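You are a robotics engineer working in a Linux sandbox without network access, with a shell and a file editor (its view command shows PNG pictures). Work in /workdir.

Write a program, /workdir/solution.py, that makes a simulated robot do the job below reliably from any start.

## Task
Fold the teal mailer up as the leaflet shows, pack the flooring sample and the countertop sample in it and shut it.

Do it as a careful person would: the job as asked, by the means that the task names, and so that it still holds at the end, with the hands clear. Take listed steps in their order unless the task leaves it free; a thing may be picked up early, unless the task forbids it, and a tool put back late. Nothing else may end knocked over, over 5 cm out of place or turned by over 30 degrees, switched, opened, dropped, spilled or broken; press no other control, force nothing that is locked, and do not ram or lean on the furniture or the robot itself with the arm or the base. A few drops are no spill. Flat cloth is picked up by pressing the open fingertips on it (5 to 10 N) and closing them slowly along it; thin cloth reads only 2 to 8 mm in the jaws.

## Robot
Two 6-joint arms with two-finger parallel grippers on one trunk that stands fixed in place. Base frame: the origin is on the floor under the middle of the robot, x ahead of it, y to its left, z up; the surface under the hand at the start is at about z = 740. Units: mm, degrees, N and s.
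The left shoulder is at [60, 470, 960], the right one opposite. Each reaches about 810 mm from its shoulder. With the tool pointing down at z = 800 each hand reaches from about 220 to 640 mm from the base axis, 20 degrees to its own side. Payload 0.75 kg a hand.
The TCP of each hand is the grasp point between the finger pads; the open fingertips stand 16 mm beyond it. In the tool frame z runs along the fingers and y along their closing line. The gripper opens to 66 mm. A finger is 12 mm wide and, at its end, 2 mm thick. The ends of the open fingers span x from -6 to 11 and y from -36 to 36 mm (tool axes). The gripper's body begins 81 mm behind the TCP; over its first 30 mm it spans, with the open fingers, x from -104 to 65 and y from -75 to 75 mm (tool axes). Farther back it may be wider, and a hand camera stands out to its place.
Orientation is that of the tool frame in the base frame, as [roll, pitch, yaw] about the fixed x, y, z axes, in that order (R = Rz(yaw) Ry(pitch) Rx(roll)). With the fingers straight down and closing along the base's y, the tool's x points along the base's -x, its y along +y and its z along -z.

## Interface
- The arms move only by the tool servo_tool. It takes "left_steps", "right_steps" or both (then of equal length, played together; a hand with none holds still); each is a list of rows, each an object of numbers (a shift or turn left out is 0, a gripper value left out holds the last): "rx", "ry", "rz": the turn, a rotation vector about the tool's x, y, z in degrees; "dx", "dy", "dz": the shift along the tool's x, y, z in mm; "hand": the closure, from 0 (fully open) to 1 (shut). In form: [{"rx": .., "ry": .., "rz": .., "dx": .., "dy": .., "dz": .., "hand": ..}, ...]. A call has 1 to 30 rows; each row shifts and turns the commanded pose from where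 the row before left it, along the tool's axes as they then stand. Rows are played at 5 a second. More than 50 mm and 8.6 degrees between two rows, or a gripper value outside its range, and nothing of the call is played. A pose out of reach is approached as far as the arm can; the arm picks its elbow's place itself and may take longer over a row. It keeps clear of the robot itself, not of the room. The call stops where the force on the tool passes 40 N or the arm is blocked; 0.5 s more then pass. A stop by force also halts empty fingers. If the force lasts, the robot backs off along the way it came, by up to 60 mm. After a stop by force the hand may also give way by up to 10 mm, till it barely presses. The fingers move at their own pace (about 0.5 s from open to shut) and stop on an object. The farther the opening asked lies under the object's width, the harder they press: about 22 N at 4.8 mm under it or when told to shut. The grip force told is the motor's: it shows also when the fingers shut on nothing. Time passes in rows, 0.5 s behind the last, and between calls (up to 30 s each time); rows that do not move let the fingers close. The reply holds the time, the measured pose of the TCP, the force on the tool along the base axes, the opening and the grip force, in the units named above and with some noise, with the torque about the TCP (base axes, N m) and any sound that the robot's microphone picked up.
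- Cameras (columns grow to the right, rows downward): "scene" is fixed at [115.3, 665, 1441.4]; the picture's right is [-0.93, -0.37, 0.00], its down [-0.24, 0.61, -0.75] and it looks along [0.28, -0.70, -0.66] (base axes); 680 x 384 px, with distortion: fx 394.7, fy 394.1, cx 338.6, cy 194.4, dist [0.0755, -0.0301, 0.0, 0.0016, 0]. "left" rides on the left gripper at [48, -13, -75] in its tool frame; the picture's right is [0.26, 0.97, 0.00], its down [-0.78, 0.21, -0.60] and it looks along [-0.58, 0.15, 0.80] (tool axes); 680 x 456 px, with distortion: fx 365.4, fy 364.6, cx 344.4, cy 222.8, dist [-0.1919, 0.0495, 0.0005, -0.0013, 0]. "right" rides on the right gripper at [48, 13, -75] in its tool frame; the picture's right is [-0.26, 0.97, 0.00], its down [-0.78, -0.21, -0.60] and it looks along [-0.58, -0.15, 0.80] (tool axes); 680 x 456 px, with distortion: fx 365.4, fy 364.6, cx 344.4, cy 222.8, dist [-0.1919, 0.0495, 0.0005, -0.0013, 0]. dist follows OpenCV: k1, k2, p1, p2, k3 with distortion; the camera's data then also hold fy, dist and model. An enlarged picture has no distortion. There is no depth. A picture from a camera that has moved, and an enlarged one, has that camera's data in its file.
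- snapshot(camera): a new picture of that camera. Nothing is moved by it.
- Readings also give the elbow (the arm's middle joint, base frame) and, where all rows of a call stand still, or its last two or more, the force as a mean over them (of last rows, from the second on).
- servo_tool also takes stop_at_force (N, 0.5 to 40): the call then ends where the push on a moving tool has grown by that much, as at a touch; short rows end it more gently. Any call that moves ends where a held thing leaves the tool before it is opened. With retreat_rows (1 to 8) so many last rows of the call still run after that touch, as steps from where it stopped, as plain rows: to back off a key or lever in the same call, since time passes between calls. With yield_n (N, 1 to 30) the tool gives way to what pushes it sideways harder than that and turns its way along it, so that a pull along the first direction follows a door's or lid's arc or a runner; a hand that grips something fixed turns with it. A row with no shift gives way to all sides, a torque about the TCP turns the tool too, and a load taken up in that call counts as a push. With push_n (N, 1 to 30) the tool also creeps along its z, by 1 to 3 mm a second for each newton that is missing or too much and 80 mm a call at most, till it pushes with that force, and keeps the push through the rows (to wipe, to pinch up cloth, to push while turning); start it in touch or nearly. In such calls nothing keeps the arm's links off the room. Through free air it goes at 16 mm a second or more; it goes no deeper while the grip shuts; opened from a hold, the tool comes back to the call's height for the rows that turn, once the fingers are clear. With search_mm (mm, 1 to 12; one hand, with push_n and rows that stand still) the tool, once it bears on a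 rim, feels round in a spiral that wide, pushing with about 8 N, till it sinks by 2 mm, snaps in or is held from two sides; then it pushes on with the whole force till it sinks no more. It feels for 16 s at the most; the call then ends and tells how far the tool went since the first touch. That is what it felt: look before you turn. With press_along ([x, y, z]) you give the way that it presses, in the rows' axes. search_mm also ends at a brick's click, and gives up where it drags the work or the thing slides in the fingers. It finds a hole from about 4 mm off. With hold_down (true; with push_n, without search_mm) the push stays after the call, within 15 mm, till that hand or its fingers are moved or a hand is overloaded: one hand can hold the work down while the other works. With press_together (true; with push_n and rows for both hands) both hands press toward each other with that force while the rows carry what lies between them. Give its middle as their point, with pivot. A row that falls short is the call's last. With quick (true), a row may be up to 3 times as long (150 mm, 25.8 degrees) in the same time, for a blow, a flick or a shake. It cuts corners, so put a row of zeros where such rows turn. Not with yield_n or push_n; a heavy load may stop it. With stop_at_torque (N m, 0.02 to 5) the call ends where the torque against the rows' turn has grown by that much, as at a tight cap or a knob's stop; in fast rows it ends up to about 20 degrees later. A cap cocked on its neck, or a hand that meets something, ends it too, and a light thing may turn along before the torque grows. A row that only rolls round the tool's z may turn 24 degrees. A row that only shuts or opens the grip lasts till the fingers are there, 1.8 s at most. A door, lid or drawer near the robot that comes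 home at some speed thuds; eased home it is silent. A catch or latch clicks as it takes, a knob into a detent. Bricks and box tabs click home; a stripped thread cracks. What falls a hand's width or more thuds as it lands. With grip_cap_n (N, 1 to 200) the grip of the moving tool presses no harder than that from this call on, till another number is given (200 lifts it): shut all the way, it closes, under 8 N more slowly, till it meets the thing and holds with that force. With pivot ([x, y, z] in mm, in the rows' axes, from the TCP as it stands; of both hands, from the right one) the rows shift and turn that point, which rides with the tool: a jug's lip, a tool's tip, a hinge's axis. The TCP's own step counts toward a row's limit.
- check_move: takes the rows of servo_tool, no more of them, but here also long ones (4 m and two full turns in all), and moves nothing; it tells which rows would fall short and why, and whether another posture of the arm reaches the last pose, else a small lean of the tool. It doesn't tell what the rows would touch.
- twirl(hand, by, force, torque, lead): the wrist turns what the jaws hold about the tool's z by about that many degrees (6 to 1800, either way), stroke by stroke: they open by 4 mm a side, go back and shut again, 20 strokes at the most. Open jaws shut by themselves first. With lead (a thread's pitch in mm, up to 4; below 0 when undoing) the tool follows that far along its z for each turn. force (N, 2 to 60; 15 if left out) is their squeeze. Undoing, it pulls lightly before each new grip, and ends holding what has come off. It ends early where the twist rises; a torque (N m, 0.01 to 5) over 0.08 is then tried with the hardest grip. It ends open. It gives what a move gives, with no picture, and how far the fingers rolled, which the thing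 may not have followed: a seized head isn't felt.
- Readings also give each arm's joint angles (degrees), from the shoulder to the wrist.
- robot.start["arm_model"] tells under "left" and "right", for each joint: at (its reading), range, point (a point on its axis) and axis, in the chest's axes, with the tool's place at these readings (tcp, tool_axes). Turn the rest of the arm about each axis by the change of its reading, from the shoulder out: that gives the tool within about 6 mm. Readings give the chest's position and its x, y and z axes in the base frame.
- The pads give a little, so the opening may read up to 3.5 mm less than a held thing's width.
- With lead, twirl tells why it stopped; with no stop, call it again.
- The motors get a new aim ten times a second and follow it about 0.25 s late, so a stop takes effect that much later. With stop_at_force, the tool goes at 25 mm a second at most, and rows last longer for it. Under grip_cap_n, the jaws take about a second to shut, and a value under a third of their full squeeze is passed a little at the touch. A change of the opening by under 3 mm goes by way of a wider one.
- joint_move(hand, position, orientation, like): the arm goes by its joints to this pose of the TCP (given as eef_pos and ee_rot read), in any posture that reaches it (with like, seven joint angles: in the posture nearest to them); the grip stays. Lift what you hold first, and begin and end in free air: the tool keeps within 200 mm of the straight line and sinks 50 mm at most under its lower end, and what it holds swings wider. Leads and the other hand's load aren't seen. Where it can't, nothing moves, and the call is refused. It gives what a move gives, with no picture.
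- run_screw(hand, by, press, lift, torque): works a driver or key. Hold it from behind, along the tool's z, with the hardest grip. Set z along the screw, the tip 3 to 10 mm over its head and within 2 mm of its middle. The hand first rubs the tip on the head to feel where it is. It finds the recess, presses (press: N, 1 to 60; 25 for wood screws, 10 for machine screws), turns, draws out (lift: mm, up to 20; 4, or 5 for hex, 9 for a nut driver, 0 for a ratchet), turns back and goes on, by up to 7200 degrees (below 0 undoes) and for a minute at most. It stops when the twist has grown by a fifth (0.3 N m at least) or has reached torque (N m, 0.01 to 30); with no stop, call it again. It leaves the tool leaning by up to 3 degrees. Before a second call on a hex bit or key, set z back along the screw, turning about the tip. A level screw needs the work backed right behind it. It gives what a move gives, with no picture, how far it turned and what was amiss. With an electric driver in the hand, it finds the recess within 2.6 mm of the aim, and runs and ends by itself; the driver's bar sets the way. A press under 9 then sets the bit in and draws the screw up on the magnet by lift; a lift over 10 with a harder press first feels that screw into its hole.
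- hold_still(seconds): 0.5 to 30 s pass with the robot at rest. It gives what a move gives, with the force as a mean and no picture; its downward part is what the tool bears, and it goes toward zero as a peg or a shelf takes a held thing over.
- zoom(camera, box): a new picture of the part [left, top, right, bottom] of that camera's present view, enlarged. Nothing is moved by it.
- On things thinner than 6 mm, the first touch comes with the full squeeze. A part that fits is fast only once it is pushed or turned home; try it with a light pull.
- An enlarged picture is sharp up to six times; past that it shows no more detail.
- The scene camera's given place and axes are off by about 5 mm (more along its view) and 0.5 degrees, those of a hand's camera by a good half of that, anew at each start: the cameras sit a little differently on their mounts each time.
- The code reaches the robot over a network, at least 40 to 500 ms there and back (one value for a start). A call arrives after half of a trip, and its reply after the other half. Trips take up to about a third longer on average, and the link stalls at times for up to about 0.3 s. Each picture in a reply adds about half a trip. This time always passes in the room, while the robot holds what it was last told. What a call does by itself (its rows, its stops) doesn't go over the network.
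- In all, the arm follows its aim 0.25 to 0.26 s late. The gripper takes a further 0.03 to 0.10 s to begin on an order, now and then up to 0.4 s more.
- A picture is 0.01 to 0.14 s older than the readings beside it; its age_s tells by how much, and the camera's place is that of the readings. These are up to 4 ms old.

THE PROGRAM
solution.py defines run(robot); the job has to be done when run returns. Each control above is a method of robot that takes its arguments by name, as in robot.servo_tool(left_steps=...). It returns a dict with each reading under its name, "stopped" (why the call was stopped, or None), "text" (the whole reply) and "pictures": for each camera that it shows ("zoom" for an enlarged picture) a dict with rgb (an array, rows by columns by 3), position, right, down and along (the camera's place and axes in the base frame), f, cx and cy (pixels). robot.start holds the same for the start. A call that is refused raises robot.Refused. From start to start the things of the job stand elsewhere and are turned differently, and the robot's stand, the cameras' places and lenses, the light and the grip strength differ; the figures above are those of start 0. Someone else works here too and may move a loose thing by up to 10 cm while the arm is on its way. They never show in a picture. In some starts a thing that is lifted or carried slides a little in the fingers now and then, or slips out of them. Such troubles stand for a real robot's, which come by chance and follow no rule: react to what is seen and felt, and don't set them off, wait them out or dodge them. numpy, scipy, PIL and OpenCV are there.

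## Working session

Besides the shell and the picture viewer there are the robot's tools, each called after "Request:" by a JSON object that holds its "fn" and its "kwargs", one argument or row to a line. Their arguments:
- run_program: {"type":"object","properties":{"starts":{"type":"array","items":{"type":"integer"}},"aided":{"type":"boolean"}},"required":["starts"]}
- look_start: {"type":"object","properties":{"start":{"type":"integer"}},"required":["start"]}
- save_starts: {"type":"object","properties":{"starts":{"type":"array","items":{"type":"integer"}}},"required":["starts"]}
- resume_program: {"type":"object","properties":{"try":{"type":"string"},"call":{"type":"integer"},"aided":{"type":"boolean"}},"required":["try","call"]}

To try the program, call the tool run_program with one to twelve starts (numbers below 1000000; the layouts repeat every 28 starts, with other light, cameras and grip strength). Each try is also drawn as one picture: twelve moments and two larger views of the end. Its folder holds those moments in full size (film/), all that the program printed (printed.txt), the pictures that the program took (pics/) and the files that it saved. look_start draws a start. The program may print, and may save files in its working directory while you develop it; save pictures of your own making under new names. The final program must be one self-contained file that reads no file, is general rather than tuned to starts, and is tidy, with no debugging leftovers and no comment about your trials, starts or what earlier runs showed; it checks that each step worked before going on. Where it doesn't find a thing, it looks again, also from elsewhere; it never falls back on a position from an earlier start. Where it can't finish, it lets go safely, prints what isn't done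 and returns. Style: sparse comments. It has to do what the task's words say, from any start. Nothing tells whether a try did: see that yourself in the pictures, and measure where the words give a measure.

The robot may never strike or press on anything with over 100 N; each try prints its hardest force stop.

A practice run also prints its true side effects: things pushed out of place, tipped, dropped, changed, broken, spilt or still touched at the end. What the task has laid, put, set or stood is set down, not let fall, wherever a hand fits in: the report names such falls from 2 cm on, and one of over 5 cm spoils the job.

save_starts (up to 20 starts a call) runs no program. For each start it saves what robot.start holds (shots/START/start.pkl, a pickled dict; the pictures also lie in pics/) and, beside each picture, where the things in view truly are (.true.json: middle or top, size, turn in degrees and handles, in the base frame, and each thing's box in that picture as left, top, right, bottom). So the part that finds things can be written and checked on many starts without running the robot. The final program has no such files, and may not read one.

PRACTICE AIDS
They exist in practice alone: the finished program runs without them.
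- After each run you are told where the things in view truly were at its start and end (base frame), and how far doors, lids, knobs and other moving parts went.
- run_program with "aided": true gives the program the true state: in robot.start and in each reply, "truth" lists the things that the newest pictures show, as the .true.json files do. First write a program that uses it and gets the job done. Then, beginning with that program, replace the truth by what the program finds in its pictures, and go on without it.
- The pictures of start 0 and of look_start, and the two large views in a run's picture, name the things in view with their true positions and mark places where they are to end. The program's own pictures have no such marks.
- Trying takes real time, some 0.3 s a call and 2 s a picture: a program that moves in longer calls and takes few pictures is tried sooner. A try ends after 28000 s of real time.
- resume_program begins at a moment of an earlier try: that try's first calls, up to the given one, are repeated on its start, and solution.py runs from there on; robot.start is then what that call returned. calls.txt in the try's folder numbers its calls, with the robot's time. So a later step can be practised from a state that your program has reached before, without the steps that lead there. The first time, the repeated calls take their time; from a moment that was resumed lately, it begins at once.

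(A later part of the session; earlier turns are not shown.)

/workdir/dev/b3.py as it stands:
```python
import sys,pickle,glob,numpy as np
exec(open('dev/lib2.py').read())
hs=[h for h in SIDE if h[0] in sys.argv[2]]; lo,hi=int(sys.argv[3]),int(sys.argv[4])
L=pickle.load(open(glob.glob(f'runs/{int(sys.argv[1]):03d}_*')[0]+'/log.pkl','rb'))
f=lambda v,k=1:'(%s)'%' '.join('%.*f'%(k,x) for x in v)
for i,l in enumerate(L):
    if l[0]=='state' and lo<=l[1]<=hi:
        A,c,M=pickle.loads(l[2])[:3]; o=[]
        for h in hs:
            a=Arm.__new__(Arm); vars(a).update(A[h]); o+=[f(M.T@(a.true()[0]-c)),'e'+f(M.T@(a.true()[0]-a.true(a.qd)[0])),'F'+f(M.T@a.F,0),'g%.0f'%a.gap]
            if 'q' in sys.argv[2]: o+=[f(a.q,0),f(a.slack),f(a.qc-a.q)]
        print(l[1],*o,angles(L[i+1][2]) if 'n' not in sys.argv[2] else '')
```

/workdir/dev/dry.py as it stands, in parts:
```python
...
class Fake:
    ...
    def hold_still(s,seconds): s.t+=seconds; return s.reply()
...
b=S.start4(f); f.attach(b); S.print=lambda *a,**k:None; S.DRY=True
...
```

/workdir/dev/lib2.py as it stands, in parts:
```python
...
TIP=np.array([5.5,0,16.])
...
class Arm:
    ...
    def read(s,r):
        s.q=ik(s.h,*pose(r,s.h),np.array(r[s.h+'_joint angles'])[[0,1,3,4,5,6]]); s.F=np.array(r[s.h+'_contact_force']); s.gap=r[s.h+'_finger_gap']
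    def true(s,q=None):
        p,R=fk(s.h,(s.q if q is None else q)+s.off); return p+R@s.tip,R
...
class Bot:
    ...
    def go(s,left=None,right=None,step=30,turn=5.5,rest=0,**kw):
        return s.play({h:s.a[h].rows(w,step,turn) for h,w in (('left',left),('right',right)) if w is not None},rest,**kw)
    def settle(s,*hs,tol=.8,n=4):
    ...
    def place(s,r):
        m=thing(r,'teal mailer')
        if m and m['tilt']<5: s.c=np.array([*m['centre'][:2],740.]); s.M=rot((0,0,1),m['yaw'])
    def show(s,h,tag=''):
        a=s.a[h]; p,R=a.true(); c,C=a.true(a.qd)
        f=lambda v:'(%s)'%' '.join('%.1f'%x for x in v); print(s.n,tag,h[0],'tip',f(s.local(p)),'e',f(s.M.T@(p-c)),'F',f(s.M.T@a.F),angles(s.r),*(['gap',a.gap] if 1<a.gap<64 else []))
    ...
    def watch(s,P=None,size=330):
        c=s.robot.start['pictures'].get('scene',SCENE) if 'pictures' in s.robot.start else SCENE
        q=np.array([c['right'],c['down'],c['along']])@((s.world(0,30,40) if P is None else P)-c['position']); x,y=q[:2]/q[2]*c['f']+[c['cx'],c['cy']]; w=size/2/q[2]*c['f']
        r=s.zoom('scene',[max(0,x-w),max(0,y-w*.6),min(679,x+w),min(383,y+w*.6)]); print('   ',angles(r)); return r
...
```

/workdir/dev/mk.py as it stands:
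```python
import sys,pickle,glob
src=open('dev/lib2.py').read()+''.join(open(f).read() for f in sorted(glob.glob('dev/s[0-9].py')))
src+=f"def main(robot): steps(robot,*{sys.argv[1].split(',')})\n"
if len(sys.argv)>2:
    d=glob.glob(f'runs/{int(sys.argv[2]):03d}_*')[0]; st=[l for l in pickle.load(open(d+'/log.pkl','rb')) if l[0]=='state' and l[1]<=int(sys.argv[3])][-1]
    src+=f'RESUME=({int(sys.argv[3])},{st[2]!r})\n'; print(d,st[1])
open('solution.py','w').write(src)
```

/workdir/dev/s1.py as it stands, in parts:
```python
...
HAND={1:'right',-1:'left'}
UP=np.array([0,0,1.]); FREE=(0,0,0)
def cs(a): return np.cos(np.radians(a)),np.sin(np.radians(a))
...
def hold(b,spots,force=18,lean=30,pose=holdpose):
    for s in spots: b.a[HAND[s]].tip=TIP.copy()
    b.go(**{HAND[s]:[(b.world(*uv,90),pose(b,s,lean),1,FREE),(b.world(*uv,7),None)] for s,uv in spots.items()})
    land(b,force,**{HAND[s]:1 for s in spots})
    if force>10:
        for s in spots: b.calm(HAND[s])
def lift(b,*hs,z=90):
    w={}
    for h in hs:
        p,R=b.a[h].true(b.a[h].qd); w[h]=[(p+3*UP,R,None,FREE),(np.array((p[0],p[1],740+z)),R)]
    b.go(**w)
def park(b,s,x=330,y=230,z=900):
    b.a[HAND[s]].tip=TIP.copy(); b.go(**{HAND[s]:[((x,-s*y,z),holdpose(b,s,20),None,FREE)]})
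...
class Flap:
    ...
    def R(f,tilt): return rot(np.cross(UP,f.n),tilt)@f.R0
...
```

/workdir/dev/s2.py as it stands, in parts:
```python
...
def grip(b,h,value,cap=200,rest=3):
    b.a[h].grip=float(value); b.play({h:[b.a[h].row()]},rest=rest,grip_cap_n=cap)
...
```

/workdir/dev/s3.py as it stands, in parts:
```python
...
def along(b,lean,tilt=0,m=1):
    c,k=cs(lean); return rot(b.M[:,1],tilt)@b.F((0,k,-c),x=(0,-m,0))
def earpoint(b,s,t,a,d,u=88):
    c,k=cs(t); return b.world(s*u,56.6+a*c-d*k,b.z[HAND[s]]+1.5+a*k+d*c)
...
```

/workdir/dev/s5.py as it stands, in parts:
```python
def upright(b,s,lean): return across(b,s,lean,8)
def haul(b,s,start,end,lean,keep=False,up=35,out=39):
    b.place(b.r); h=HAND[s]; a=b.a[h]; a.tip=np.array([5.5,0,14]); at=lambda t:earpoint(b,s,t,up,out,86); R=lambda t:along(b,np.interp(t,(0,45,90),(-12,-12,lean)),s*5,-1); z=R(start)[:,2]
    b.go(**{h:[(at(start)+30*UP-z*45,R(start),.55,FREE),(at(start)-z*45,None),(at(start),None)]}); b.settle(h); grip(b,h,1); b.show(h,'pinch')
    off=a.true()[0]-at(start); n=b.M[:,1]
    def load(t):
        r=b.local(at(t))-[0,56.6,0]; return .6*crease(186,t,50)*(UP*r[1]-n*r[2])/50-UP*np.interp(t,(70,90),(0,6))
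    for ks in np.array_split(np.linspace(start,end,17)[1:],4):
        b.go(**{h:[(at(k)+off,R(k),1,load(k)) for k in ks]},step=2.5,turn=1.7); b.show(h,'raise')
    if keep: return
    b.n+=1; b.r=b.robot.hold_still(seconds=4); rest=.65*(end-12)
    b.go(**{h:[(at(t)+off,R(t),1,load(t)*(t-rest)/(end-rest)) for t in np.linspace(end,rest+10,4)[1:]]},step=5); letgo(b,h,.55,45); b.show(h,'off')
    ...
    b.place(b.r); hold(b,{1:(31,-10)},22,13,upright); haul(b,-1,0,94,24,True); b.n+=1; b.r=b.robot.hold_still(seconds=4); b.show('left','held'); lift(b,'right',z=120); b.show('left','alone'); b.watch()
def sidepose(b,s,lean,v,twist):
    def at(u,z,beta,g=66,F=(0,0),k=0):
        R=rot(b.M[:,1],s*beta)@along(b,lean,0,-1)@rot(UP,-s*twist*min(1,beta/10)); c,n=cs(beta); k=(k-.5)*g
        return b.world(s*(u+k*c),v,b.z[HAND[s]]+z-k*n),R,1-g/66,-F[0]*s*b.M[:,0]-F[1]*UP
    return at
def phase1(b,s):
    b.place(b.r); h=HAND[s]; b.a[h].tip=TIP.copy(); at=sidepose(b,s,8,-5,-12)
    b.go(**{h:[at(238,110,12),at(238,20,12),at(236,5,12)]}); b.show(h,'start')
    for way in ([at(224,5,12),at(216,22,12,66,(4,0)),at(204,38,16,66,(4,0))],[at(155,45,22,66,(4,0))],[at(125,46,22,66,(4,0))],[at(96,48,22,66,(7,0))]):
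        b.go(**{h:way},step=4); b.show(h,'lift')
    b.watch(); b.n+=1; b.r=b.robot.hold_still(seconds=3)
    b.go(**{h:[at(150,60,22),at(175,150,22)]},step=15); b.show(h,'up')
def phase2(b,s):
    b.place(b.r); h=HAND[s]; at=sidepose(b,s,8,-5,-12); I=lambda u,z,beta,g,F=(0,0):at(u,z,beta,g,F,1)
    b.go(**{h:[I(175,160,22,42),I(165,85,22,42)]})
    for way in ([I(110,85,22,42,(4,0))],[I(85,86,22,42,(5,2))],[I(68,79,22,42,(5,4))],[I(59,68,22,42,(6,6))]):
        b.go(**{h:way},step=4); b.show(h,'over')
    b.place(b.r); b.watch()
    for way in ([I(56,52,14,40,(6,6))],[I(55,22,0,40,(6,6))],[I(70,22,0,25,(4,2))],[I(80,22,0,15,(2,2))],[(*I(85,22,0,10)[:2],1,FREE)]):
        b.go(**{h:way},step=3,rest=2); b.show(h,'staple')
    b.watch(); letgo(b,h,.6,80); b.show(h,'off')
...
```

View /workdir/dev/t.png

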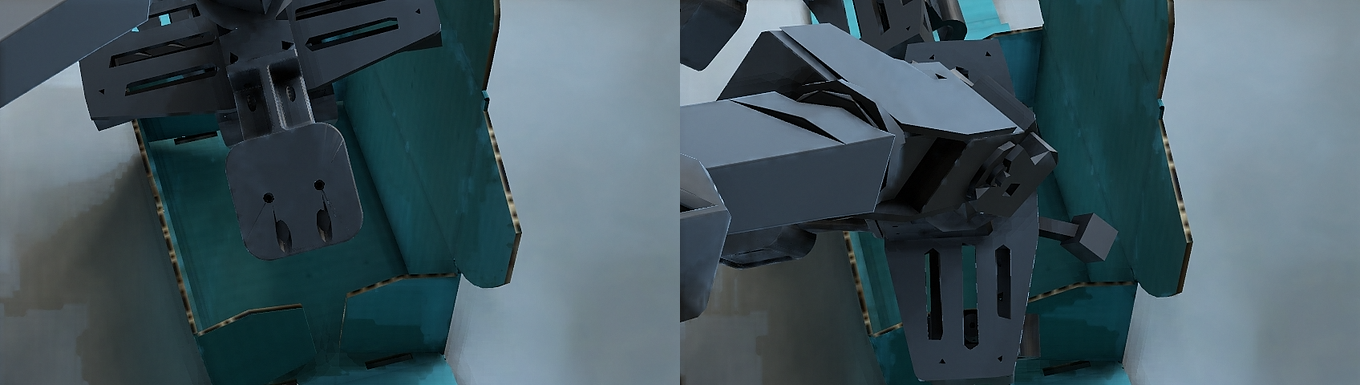

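```bash
cd /workdir
python3 - <<'E'
s=open('dev/s5.py').read()
i=s.index("def haul"); j=s.index("def sidepose")
s=s[:i]+'''def haul(b,s,up=33,out=39):
    b.place(b.r); h=HAND[s]; a=b.a[h]; a.tip=np.array([5.5,0,5]); at=lambda t:earpoint(b,s,t,up,out,86); R=lambda t:along(b,min(27,t-21),s*5,-1); z=R(0)[:,2]
    b.go(**{h:[(at(0)+30*UP-z*40,R(0),.55,FREE),(at(0)-z*40,None),(at(0),None)]}); b.settle(h); grip(b,h,1); b.show(h,'pinch')
    off=a.true()[0]-at(0); n=b.M[:,1]
    b.go(**{h:[(at(k)+off,R(k),1,-2*n) for k in np.linspace(0,48,9)[1:]]},step=2.5,turn=2); b.show(h,'raise')
    b.go(**{h:[(at(k)+off,R(k),1,-2*n-6*UP) for k in (54,60)]},step=2.5); b.show(h,'raise'); lift(b,HAND[-s],z=130); park(b,-s)
    for ks in ((68,76),(84,92),(98,)):
        b.go(**{h:[(at(k)+off,R(k),1,-9*UP) for k in ks]},step=2,rest=3); b.show(h,'press')
def s_raise(b): b.place(b.r); hold(b,{1:(31,-10)},22,13,upright); haul(b,-1)
'''+s[j:]
i=s.index("def phase1"); j=s.index("    b.place(b.r); b.watch()\n    for way in ([I(56")
s=s[:i]+'''def phase1(b,s):
    b.place(b.r); h=HAND[s]; b.a[h].tip=TIP.copy(); at=sidepose(b,s,8,-5,-12)
    def arc(t):
        c,k=cs(t); beta=np.interp(t,(0,30),(12,20)); return at(93.3+127*c-4,max(5,127*k-12),beta,66,(2,0))
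    b.go(**{h:[at(238,110,12),at(238,20,12),at(236,5,12)]}); b.show(h,'start')
    for ts in ((7,12,18),(26,34,42),(52,62,72),(82,90)):
        b.go(**{h:[arc(t) for t in ts]},step=6); b.show(h,'lift')
    b.n+=1; b.r=b.robot.hold_still(seconds=3)
    b.go(**{h:[at(150,112,20),at(185,110,20),at(195,150,20)]},step=15); b.show(h,'up')
def phase2(b,s):
    b.place(b.r); h=HAND[s]; at=sidepose(b,s,8,-5,-12); I=lambda u,z,beta,g,F=(0,0):at(u,z,beta,g,F,1)
    b.go(**{h:[I(190,150,20,20),I(190,75,20,20)]})
    for way in ([I(165,80,20,25),I(143,90,20,30),I(120,98,22,36),I(96,101,22,42,(2,0))],[I(80,99,22,42,(2,1)),I(66,90,22,42,(2,2))],[I(58,78,22,42,(2,2)),I(56,66,22,42,(2,3))]):
        b.go(**{h:way},step=5); b.show(h,'over')
'''+s[j:]
s=s.replace("[I(56,52,14,40,(6,6))],[I(55,22,0,40,(6,6))],[I(70,22,0,25,(4,2))],[I(80,22,0,15,(2,2))]","[I(56,52,14,40,(2,2))],[I(55,24,0,40,(2,2))],[I(70,24,0,25,(2,0))],[I(80,24,0,15)]").replace("I(85,22,0,10)","I(85,24,0,10)")
open('dev/s5.py','w').write(s)
E
python3 dev/mk.py raise,p1R,p2R 49 161 && python3 dev/dry.py raise,p1R,p2R
```

```text
runs/049_start4 161
raise calls 161 178 31s hands=12@174 lreach=5@170 llim2=8@170
p1R calls 178 186 20s 
p2R calls 186 198 15s hands=18@193
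```

```bash
cd /workdir; sed -i 's/def upright(b,s,lean): return across(b,s,lean,8)/def upright(b,s,lean): return rot(UP,s*25)@across(b,s,lean,8)/; s/hold(b,{1:(31,-10)},22,13,upright)/hold(b,{1:(34,-10)},22,12,upright)/' dev/s5.py; python3 dev/mk.py raise,p1R,p2R 49 161 && python3 dev/dry.py raise,p1R,p2R
```

```text
runs/049_start4 161
raise calls 161 178 29s hands=18@174 lreach=5@170 llim2=8@170
p1R calls 178 186 20s 
p2R calls 186 198 15s hands=18@193
```

Request:
{"fn": "resume_program", "kwargs": {
  "try": "049_start4",
  "call": 161,
  "aided": true
}}

```text
start 4: the program ran to its end; ended at 432 s after 40 calls; force stops 0; side effects: mailer left back ear is still touched; mailer left front ear is still touched; picture: runs/053_start4/film.png
truly, at the start (base frame, mm): teal mailer middle [339.0, 38.0, 741.0], turned -89.0 degrees; flooring sample middle [428.0, -337.0, 748.0], turned 99.0 degrees; teal mailer inside top [343.0, 38.0, 743.0], turned -89.0 degrees; countertop sample middle [332.0, 350.0, 748.0], turned 54.0 degrees; teal mailer left back ear middle [425.0, 155.0, 741.0], turned to 0.0 degrees (shut 90.0, open 0.0); teal mailer left wall top middle [337.0, 200.0, 741.0], turned to 0.0 degrees (shut 90.0, open 0.0); teal mailer left inner wall middle [336.0, 235.0, 741.0], turned to 0.0 degrees (shut 90.0, open 0.0); teal mailer left outer wall middle [337.0, 164.0, 741.0], turned to -0.0 degrees (shut 90.0, open 0.0); teal mailer left lid wing middle [514.0, 147.0, 741.0], turned to 0.0 degrees (shut 90.0, open 0.0); teal mailer right wall top middle [341.0, -124.0, 741.0], turned to 0.0 degrees (shut 90.0, open 0.0); teal mailer back wall middle [428.0, 40.0, 741.0], turned to -0.0 degrees (shut 90.0, open 0.0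); teal mailer right outer wall middle [341.0, -88.0, 741.0], turned to -0.0 degrees (shut 90.0, open 0.0); teal mailer right inner wall middle [342.0, -159.0, 741.0], turned to 0.0 degrees (shut 90.0, open 0.0); teal mailer left front ear middle [250.0, 152.0, 741.0], turned to -0.0 degrees (shut 90.0, open 0.0); teal mailer lid middle [515.0, 41.0, 741.0], turned to -0.0 degrees (shut 90.0, open 0.0); teal mailer right front ear middle [253.0, -78.0, 741.0], turned to -0.0 degrees (shut 90.0, open 0.0)
truly, at the end (base frame, mm): teal mailer middle [344.0, -2.0, 750.0], turned -89.0 degrees; flooring sample middle [428.0, -337.0, 748.0], turned 99.0 degrees; teal mailer inside top [348.0, -1.0, 752.0], turned -89.0 degrees; countertop sample middle [332.0, 350.0, 748.0], turned 54.0 degrees; teal mailer left back ear middle [376.0, 92.0, 774.0], turned to 88.3 degrees (shut 90.0, open 0.0); teal mailer right inner wall middle [346.0, -100.0, 836.0], turned to 49.2 degrees (shut 90.0, open 0.0); teal mailer left outer wall middle [342.0, 124.0, 741.0], turned to 5.4 degrees (shut 90.0, open 0.0); teal mailer left front ear middle [306.0, 84.0, 776.0], turned to 105.3 degrees (shut 90.0, open 0.0); teal mailer right wall top middle [347.0, -129.0, 817.0], turned to 44.9 degrees (shut 90.0, open 0.0); teal mailer left wall top middle [341.0, 160.0, 742.0], turned to 0.7 degrees (shut 90.0, open 0.0); teal mailer right front ear middle [310.0, -90.0, 793.0], turned to 88.1 degrees (shut 90.0, open 0.0); teal mailer right lid wing middle [409.0, -95.0, 880.0], turned to 0.2 degrees (shut 90.0, open 0.0); teal mailer right outer wall middle [347.0, -112.0, 787.0], turned to 51.9 degrees (shut 90.0, open 0.0); teal mailer right back ear middle [379.0, -88.0, 791.0], turned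 to 89.4 degrees (shut 90.0, open 0.0); teal mailer left lid wing middle [405.0, 116.0, 860.0], turned to 0.2 degrees (shut 90.0, open 0.0); teal mailer back wall middle [403.0, 3.0, 783.0], turned to 86.9 degrees (shut 90.0, open 0.0)
truly, parts that move: teal mailer left back ear turns from 90 (shut) to 0 (open) degrees: 0 at the start, 0 to 101.5 on the way, 88.3 at the end; teal mailer left wall top turns from 90 (shut) to 0 (open) degrees: 0 at the start, 0 to 0.9 on the way, 0.7 at the end; teal mailer left inner wall turns from 90 (shut) to 0 (open) degrees: 0 at the start, -0.1 to 0 on the way, -0.1 at the end; teal mailer left outer wall turns from 90 (shut) to 0 (open) degrees: -0 at the start, -0 to 5.4 on the way, 5.4 at the end; teal mailer left lid wing turns from 90 (shut) to 0 (open) degrees: 0 at the start, 0 to 0.2 on the way, 0.2 at the end; teal mailer right wall top turns from 90 (shut) to 0 (open) degrees: 0 at the start, -0.1 to 79 on the way, 44.9 at the end; teal mailer back wall turns from 90 (shut) to 0 (open) degrees: -0 at the start, -0 to 88.1 on the way, 86.9 at the end; teal mailer right outer wall turns from 90 (shut) to 0 (open) degrees: -0 at the start, -0 to 90.7 on the way, 51.9 at the end
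0) F (-2.2 6.3 -4.9) M348,0,744/-87/2 bw=88 lbe=88 lfe=102 low=3 lwt=1 rbe=102 rfe=85 riw=21 row=4 rwt=8
185 lift r tip (152.1 -2.8 78.9) e (-0.6 2.2 -1.9) F (2.3 -1.7 -6.3) M348,0,746/-87/3 bw=88 lbe=88 lfe=102 low=3 lwt=1 rbe=102 rfe=85 riw=26 row=20 rwt=11
186 lift r tip (97.0 -2.4 117.7) e (-0.5 2.6 1.1) F (6.2 -4.9 0.1) M348,0,746/-87/3 bw=88 lbe=88 lfe=103 low=3 lwt=1 rbe=102 rfe=85 riw=21 row=59 rwt=8
187 lift r tip (56.6 -3.3 124.5) e (-1.7 1.7 1.6) F (7.8 -5.6 0.7) M348,0,746/-87/3 bw=88 lbe=88 lfe=103 low=3 lwt=1 rfe=88 riw=19 row=83 rwt=7
189 up r tip (164.1 -1.2 156.3) e (0.1 3.8 -1.6) F (-0.2 -0.4 -5.4) M347,0,746/-87/3 bw=88 fw=82 lbe=88 lfe=103 low=4 lwt=1 riw=13 rwt=1
== p2R from call 189
191 over r tip (113.8 -2.7 90.2) e (-1.7 2.3 0.6) F (5.3 -3.7 0.8) M346,1,743/-88/1 bw=88 lbe=89 lfe=103 low=2 lwt=1 rbe=102 rfe=88 riw=18 row=83 rwt=4 gap 42.1
192 over r tip (85.8 -2.0 79.4) e (0.4 3.0 0.7) F (9.3 -4.2 3.9) M346,1,743/-88/1 bw=88 lbe=89 lfe=103 low=2 lwt=1 rbe=102 rfe=93 riw=33 row=91 rwt=24 gap 41.5
193 over r tip (73.6 -1.8 56.2) e (-1.9 3.2 1.5) F (6.7 -5.1 4.1) M346,1,742/-88/0 bw=88 lbe=89 lfe=102 low=1 lwt=1 rbe=102 rfe=93 riw=32 row=91 rwt=66 gap 42.0
    M346,1,742/-88/0 bw=88 lbe=89 lfe=102 low=1 lwt=1 rbe=102 rfe=93 riw=32 row=91 rwt=66
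195 staple r tip (73.7 -0.5 47.3) e (-1.7 4.5 3.6) F (9.4 -4.2 9.1) M346,1,741/-88/0 bw=88 lbe=89 lfe=103 low=1 lwt=1 rbe=102 rfe=94 riw=38 row=91 rwt=76 gap 41.4
  !! stopped in row 4 (right hand): the held thing left the tool; the commanded pose is now the measured one []
196 staple r tip (74.3 0.0 38.7) e (0.0 0.0 0.0) F (-5.8 5.6 0.7) M346,1,741/-88/0 bw=88 fw=82 lbe=90 lfe=103 low=1 lwt=1 rbe=102 rfe=95 riw=50 row=91 rwt=78 gap 40.6
197 staple r tip (78.3 -0.1 36.0) e (-4.2 4.9 15.5) F (11.2 -6.3 4.1) M348,2,742/-87/0 bw=88 fw=82 lbe=89 lfe=103 low=1 lwt=1 rbe=96 rfe=94 riw=72 row=90 rwt=79 gap 25.6
198 staple r tip (83.9 -0.3 34.8) e (-3.6 4.7 14.3) F (-7.9 4.5 -1.2) M348,2,742/-88/0 bw=88 lbe=89 lfe=103 low=1 lwt=1 rbe=90 rfe=89 riw=89 row=89 rwt=79 gap 15.8
199 staple r tip (84.6 -0.5 35.6) e (-5.4 4.5 15.1) F (-6.9 4.3 -3.4) M348,2,742/-88/0 bw=88 lbe=89 lfe=103 low=1 lwt=1 rbe=89 rfe=89 riw=93 row=89 rwt=77 gap 14.4
    M348,2,742/-88/0 bw=88 lbe=89 lfe=103 low=1 lwt=1 rbe=89 rfe=89 riw=93 row=89 rwt=77
201 off r tip (87.1 -13.9 113.8) e (-2.9 2.2 14.0) F (-0.1 -0.2 -5.1) M344,-2,750/-89/5 bw=87 lbe=88 lfe=105 low=5 lwt=1 rbe=89 rfe=88 riw=49 row=52 rwt=45 gap 26.0
== end 201
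real 178
```

```bash
cd /workdir; head -12 runs/053_start4/printed.txt | cut -c1-170; python3 dev/b3.py 53 rqn 195 199; grep -E "^ *19[5-7]" runs/053_start4/calls.txt | cut -c1-200; python3 - <<'E'
import pickle
L=pickle.load(open('runs/053_start4/log.pkl','rb'))
for i,l in enumerate(L):
    if l[0]=='state' and l[1]==196: print(L[i+1][2]['text'][:900])
E
```

```text
== raise from call 161
174 pinch l tip (-89.5 91.9 37.6) e (-3.5 2.3 -2.6) F (-1.6 0.0 6.2) M353,2,741/-90/0 fw=82 lbe=87 lfe=100 lwt=1 rbe=102 rfe=85 gap 2.1
175 raise l tip (-92.1 52.4 51.3) e (-2.6 0.4 2.0) F (6.4 6.9 -0.3) M352,3,741/-90/0 bw=47 fw=82 lbe=86 lfe=100 lwt=1 rbe=102 rfe=85 gap 2.4
176 raise l tip (-94.5 47.3 51.2) e (-5.1 5.7 4.5) F (5.0 11.2 3.2) M350,3,741/-88/0 bw=47 fw=82 lbe=85 lfe=100 lwt=1 rbe=102 rfe=85 gap 2.2
179 press l tip (-93.7 39.9 50.1) e (-4.2 10.9 10.0) F (-0.3 7.1 23.4) M349,0,742/-86/0 bw=52 fw=82 lbe=85 lfe=100 low=1 lwt=1 rbe=102 riw=10 gap 2.2
180 press l tip (-91.4 18.3 33.6) e (-2.0 -0.4 3.4) F (-0.7 -0.6 21.6) M349,0,744/-86/2 bw=87 fw=82 lbe=87 lfe=100 low=2 lwt=1 rbe=102 riw=10 gap 1.9
181 press l tip (-91.0 18.1 33.5) e (-1.6 2.5 7.6) F (0.7 2.2 25.3) M349,0,744/-86/2 bw=88 fw=82 lbe=88 lfe=101 low=2 lwt=1 rbe=102 riw=10 gap 2.0
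== p1R from call 181
183 start r tip (202.6 -2.7 7.9) e (-1.1 2.3 -0.5) F (4.4 -4.2 3.7) M349,0,745/-87/2 bw=88 fw=82 lbe=88 lfe=101 low=3 lwt=1 rfe=85 riw=10
184 lift r tip (178.8 -2.0 31.3) e (0.3 3.0 -2.0) F (-2.2 6.3 -4.9) M348,0,744/-87/2 bw=88 lbe=88 lfe=102 low=3 lwt=1 rbe=102 rfe=85 riw=21 row=4 rwt=8
185 lift r tip (152.1 -2.8 78.9) e (-0.6 2.2 -1.9) F (2.3 -1.7 -6.3) M348,0,746/-87/3 bw=88 lbe=88 lfe=102 low=3 lwt=1 rbe=102 rfe=85 riw=26 row=20 rwt=11
186 lift r tip (97.0 -2.4 117.7) e (-0.5 2.6 1.1) F (6.2 -4.9 0.1) M348,0,746/-87/3 bw=88 lbe=88 lfe=103 low=3 lwt=1 rbe=102 rfe=85 riw=21 row=59 rwt=8
195 (73.7 -0.5 47.3) e(-1.7 4.5 3.6) F(9 -4 9) g41 (54 29 102 3 31 -115) (1.0 1.0 -1.0 -1.0 1.0 1.0) (0.5 0.2 -0.4 0.6 0.3 0.3) 
196 (74.3 0.0 38.7) e(0.0 0.0 0.0) F(-6 6 1) g41 (55 31 100 0 33 -114) (0.0 0.0 0.0 0.0 0.0 0.0) (0.0 0.0 0.0 0.0 0.0 0.0) 
197 (78.3 -0.1 36.0) e(-4.2 4.9 15.5) F(11 -6 4) g26 (58 34 94 -9 45 -115) (1.0 1.0 -1.0 -1.0 1.0 -1.0) (0.5 1.7 -1.1 -0.0 0.3 -0.4) 
198 (83.9 -0.3 34.8) e(-3.6 4.7 14.3) F(-8 4 -1) g16 (57 33 95 -9 44 -116) (-1.0 -1.0 1.0 -1.0 -1.0 -1.0) (0.1 -0.5 -0.4 -0.5 0.5 0.1) 
199 (84.6 -0.5 35.6) e(-5.4 4.5 15.1) F(-7 4 -3) g14 (57 33 96 -9 43 -116) (-1.0 -1.0 1.0 -1.0 -1.0 -1.0) (0.1 -0.4 -0.3 -0.7 0.6 0.2) 
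195 422.4 s servo_tool
196 423.7 s servo_tool
197 426.3 s servo_tool
t: 423.7
left_eef_pos: [365.5, 103.4, 773.7]
left_ee_rot: [173.2, -26.3, 6.4]
left_contact_force: [-1.0, 0.6, 3.8]
left_wrist_torque: [0.25, 0.48, 0.13]
left_finger_gap: 2.9
left_finger_force: 23.6
left_joint angles: [58.6, 33.6, 0.0, 105.2, -43.7, 30.4, -80.5]
left_elbow: [173.2, 286.3, 1177.6]
right_eef_pos: [338.4, -73.3, 798.8]
right_ee_rot: [-165.6, -6.1, -12.4]
right_contact_force: [5.4, 6.0, 0.7]
right_wrist_torque: [-0.19, 0.06, 0.06]
right_finger_gap: 40.6
right_finger_force: 1.2
right_joint angles: [55.0, 30.7, 0.0, 100.2, -0.1, 33.5, -113.3]
right_elbow: [175.5, -303.8, 1191.4]
right joints allow a turn about the tool's z of: [290.0, -60.0]
chest position: [0.0, 0.1, 960.0]
chest axes: [[1.0, 0.0, 0.0001], [0.0, 1.0, 0.0], [-0.0001, 0.0, 1.0]]
stopped in row 4 (right hand): the held thing left the tool; the commanded pose is now the measured one
```

```bash
cd /workdir && ls && ls dev runs | head -120
```

```text
dev
pics
runs
shots
solution.py
start0
dev:
D4.pkl
a1.py
a2.py
a3.py
a4.py
a5.py
a6.py
a7.py
a8.py
a9.py
b1.py
b2.py
b3.py
blank.png
dry.py
e1.py
e10.py
e11.py
e2.py
e3.py
e4.py
e5.py
e5b.py
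e6.py
e7.py
e8.py
e9.py
geo.py
lib0.py
lib1.py
lib2.py
lp.py
mk.py
mont.py
ov.py
ov0.png
ov1.png
p1.py
q.py
s1.py
s2.py
s3.py
s4.py
s5.py
s9.py
t.png
t1.py

runs:
003_start0
004_start4
005_start4
006_start4
007_start4
008_start4
009_start4
010_start4
011_start1
011_start2
011_start3
011_start4
012_start4
013_start4
014_start4
015_start4
016_start4
017_start4
018_start4
019_start4
020_start4
021_start4
022_start4
023_start4
024_start4
025_start4
026_start4
027_start4
028_start4
029_start4
030_start4
031_start4
032_start4
033_start4
034_start4
035_start4
036_start4
037_start4
038_start4
039_start4
040_start4
041_start4
042_start4
043_start4
044_start4
045_start4
046_start4
047_start4
048_start4
049_start4
050_start4
051_start4
052_start4
053_start4
```

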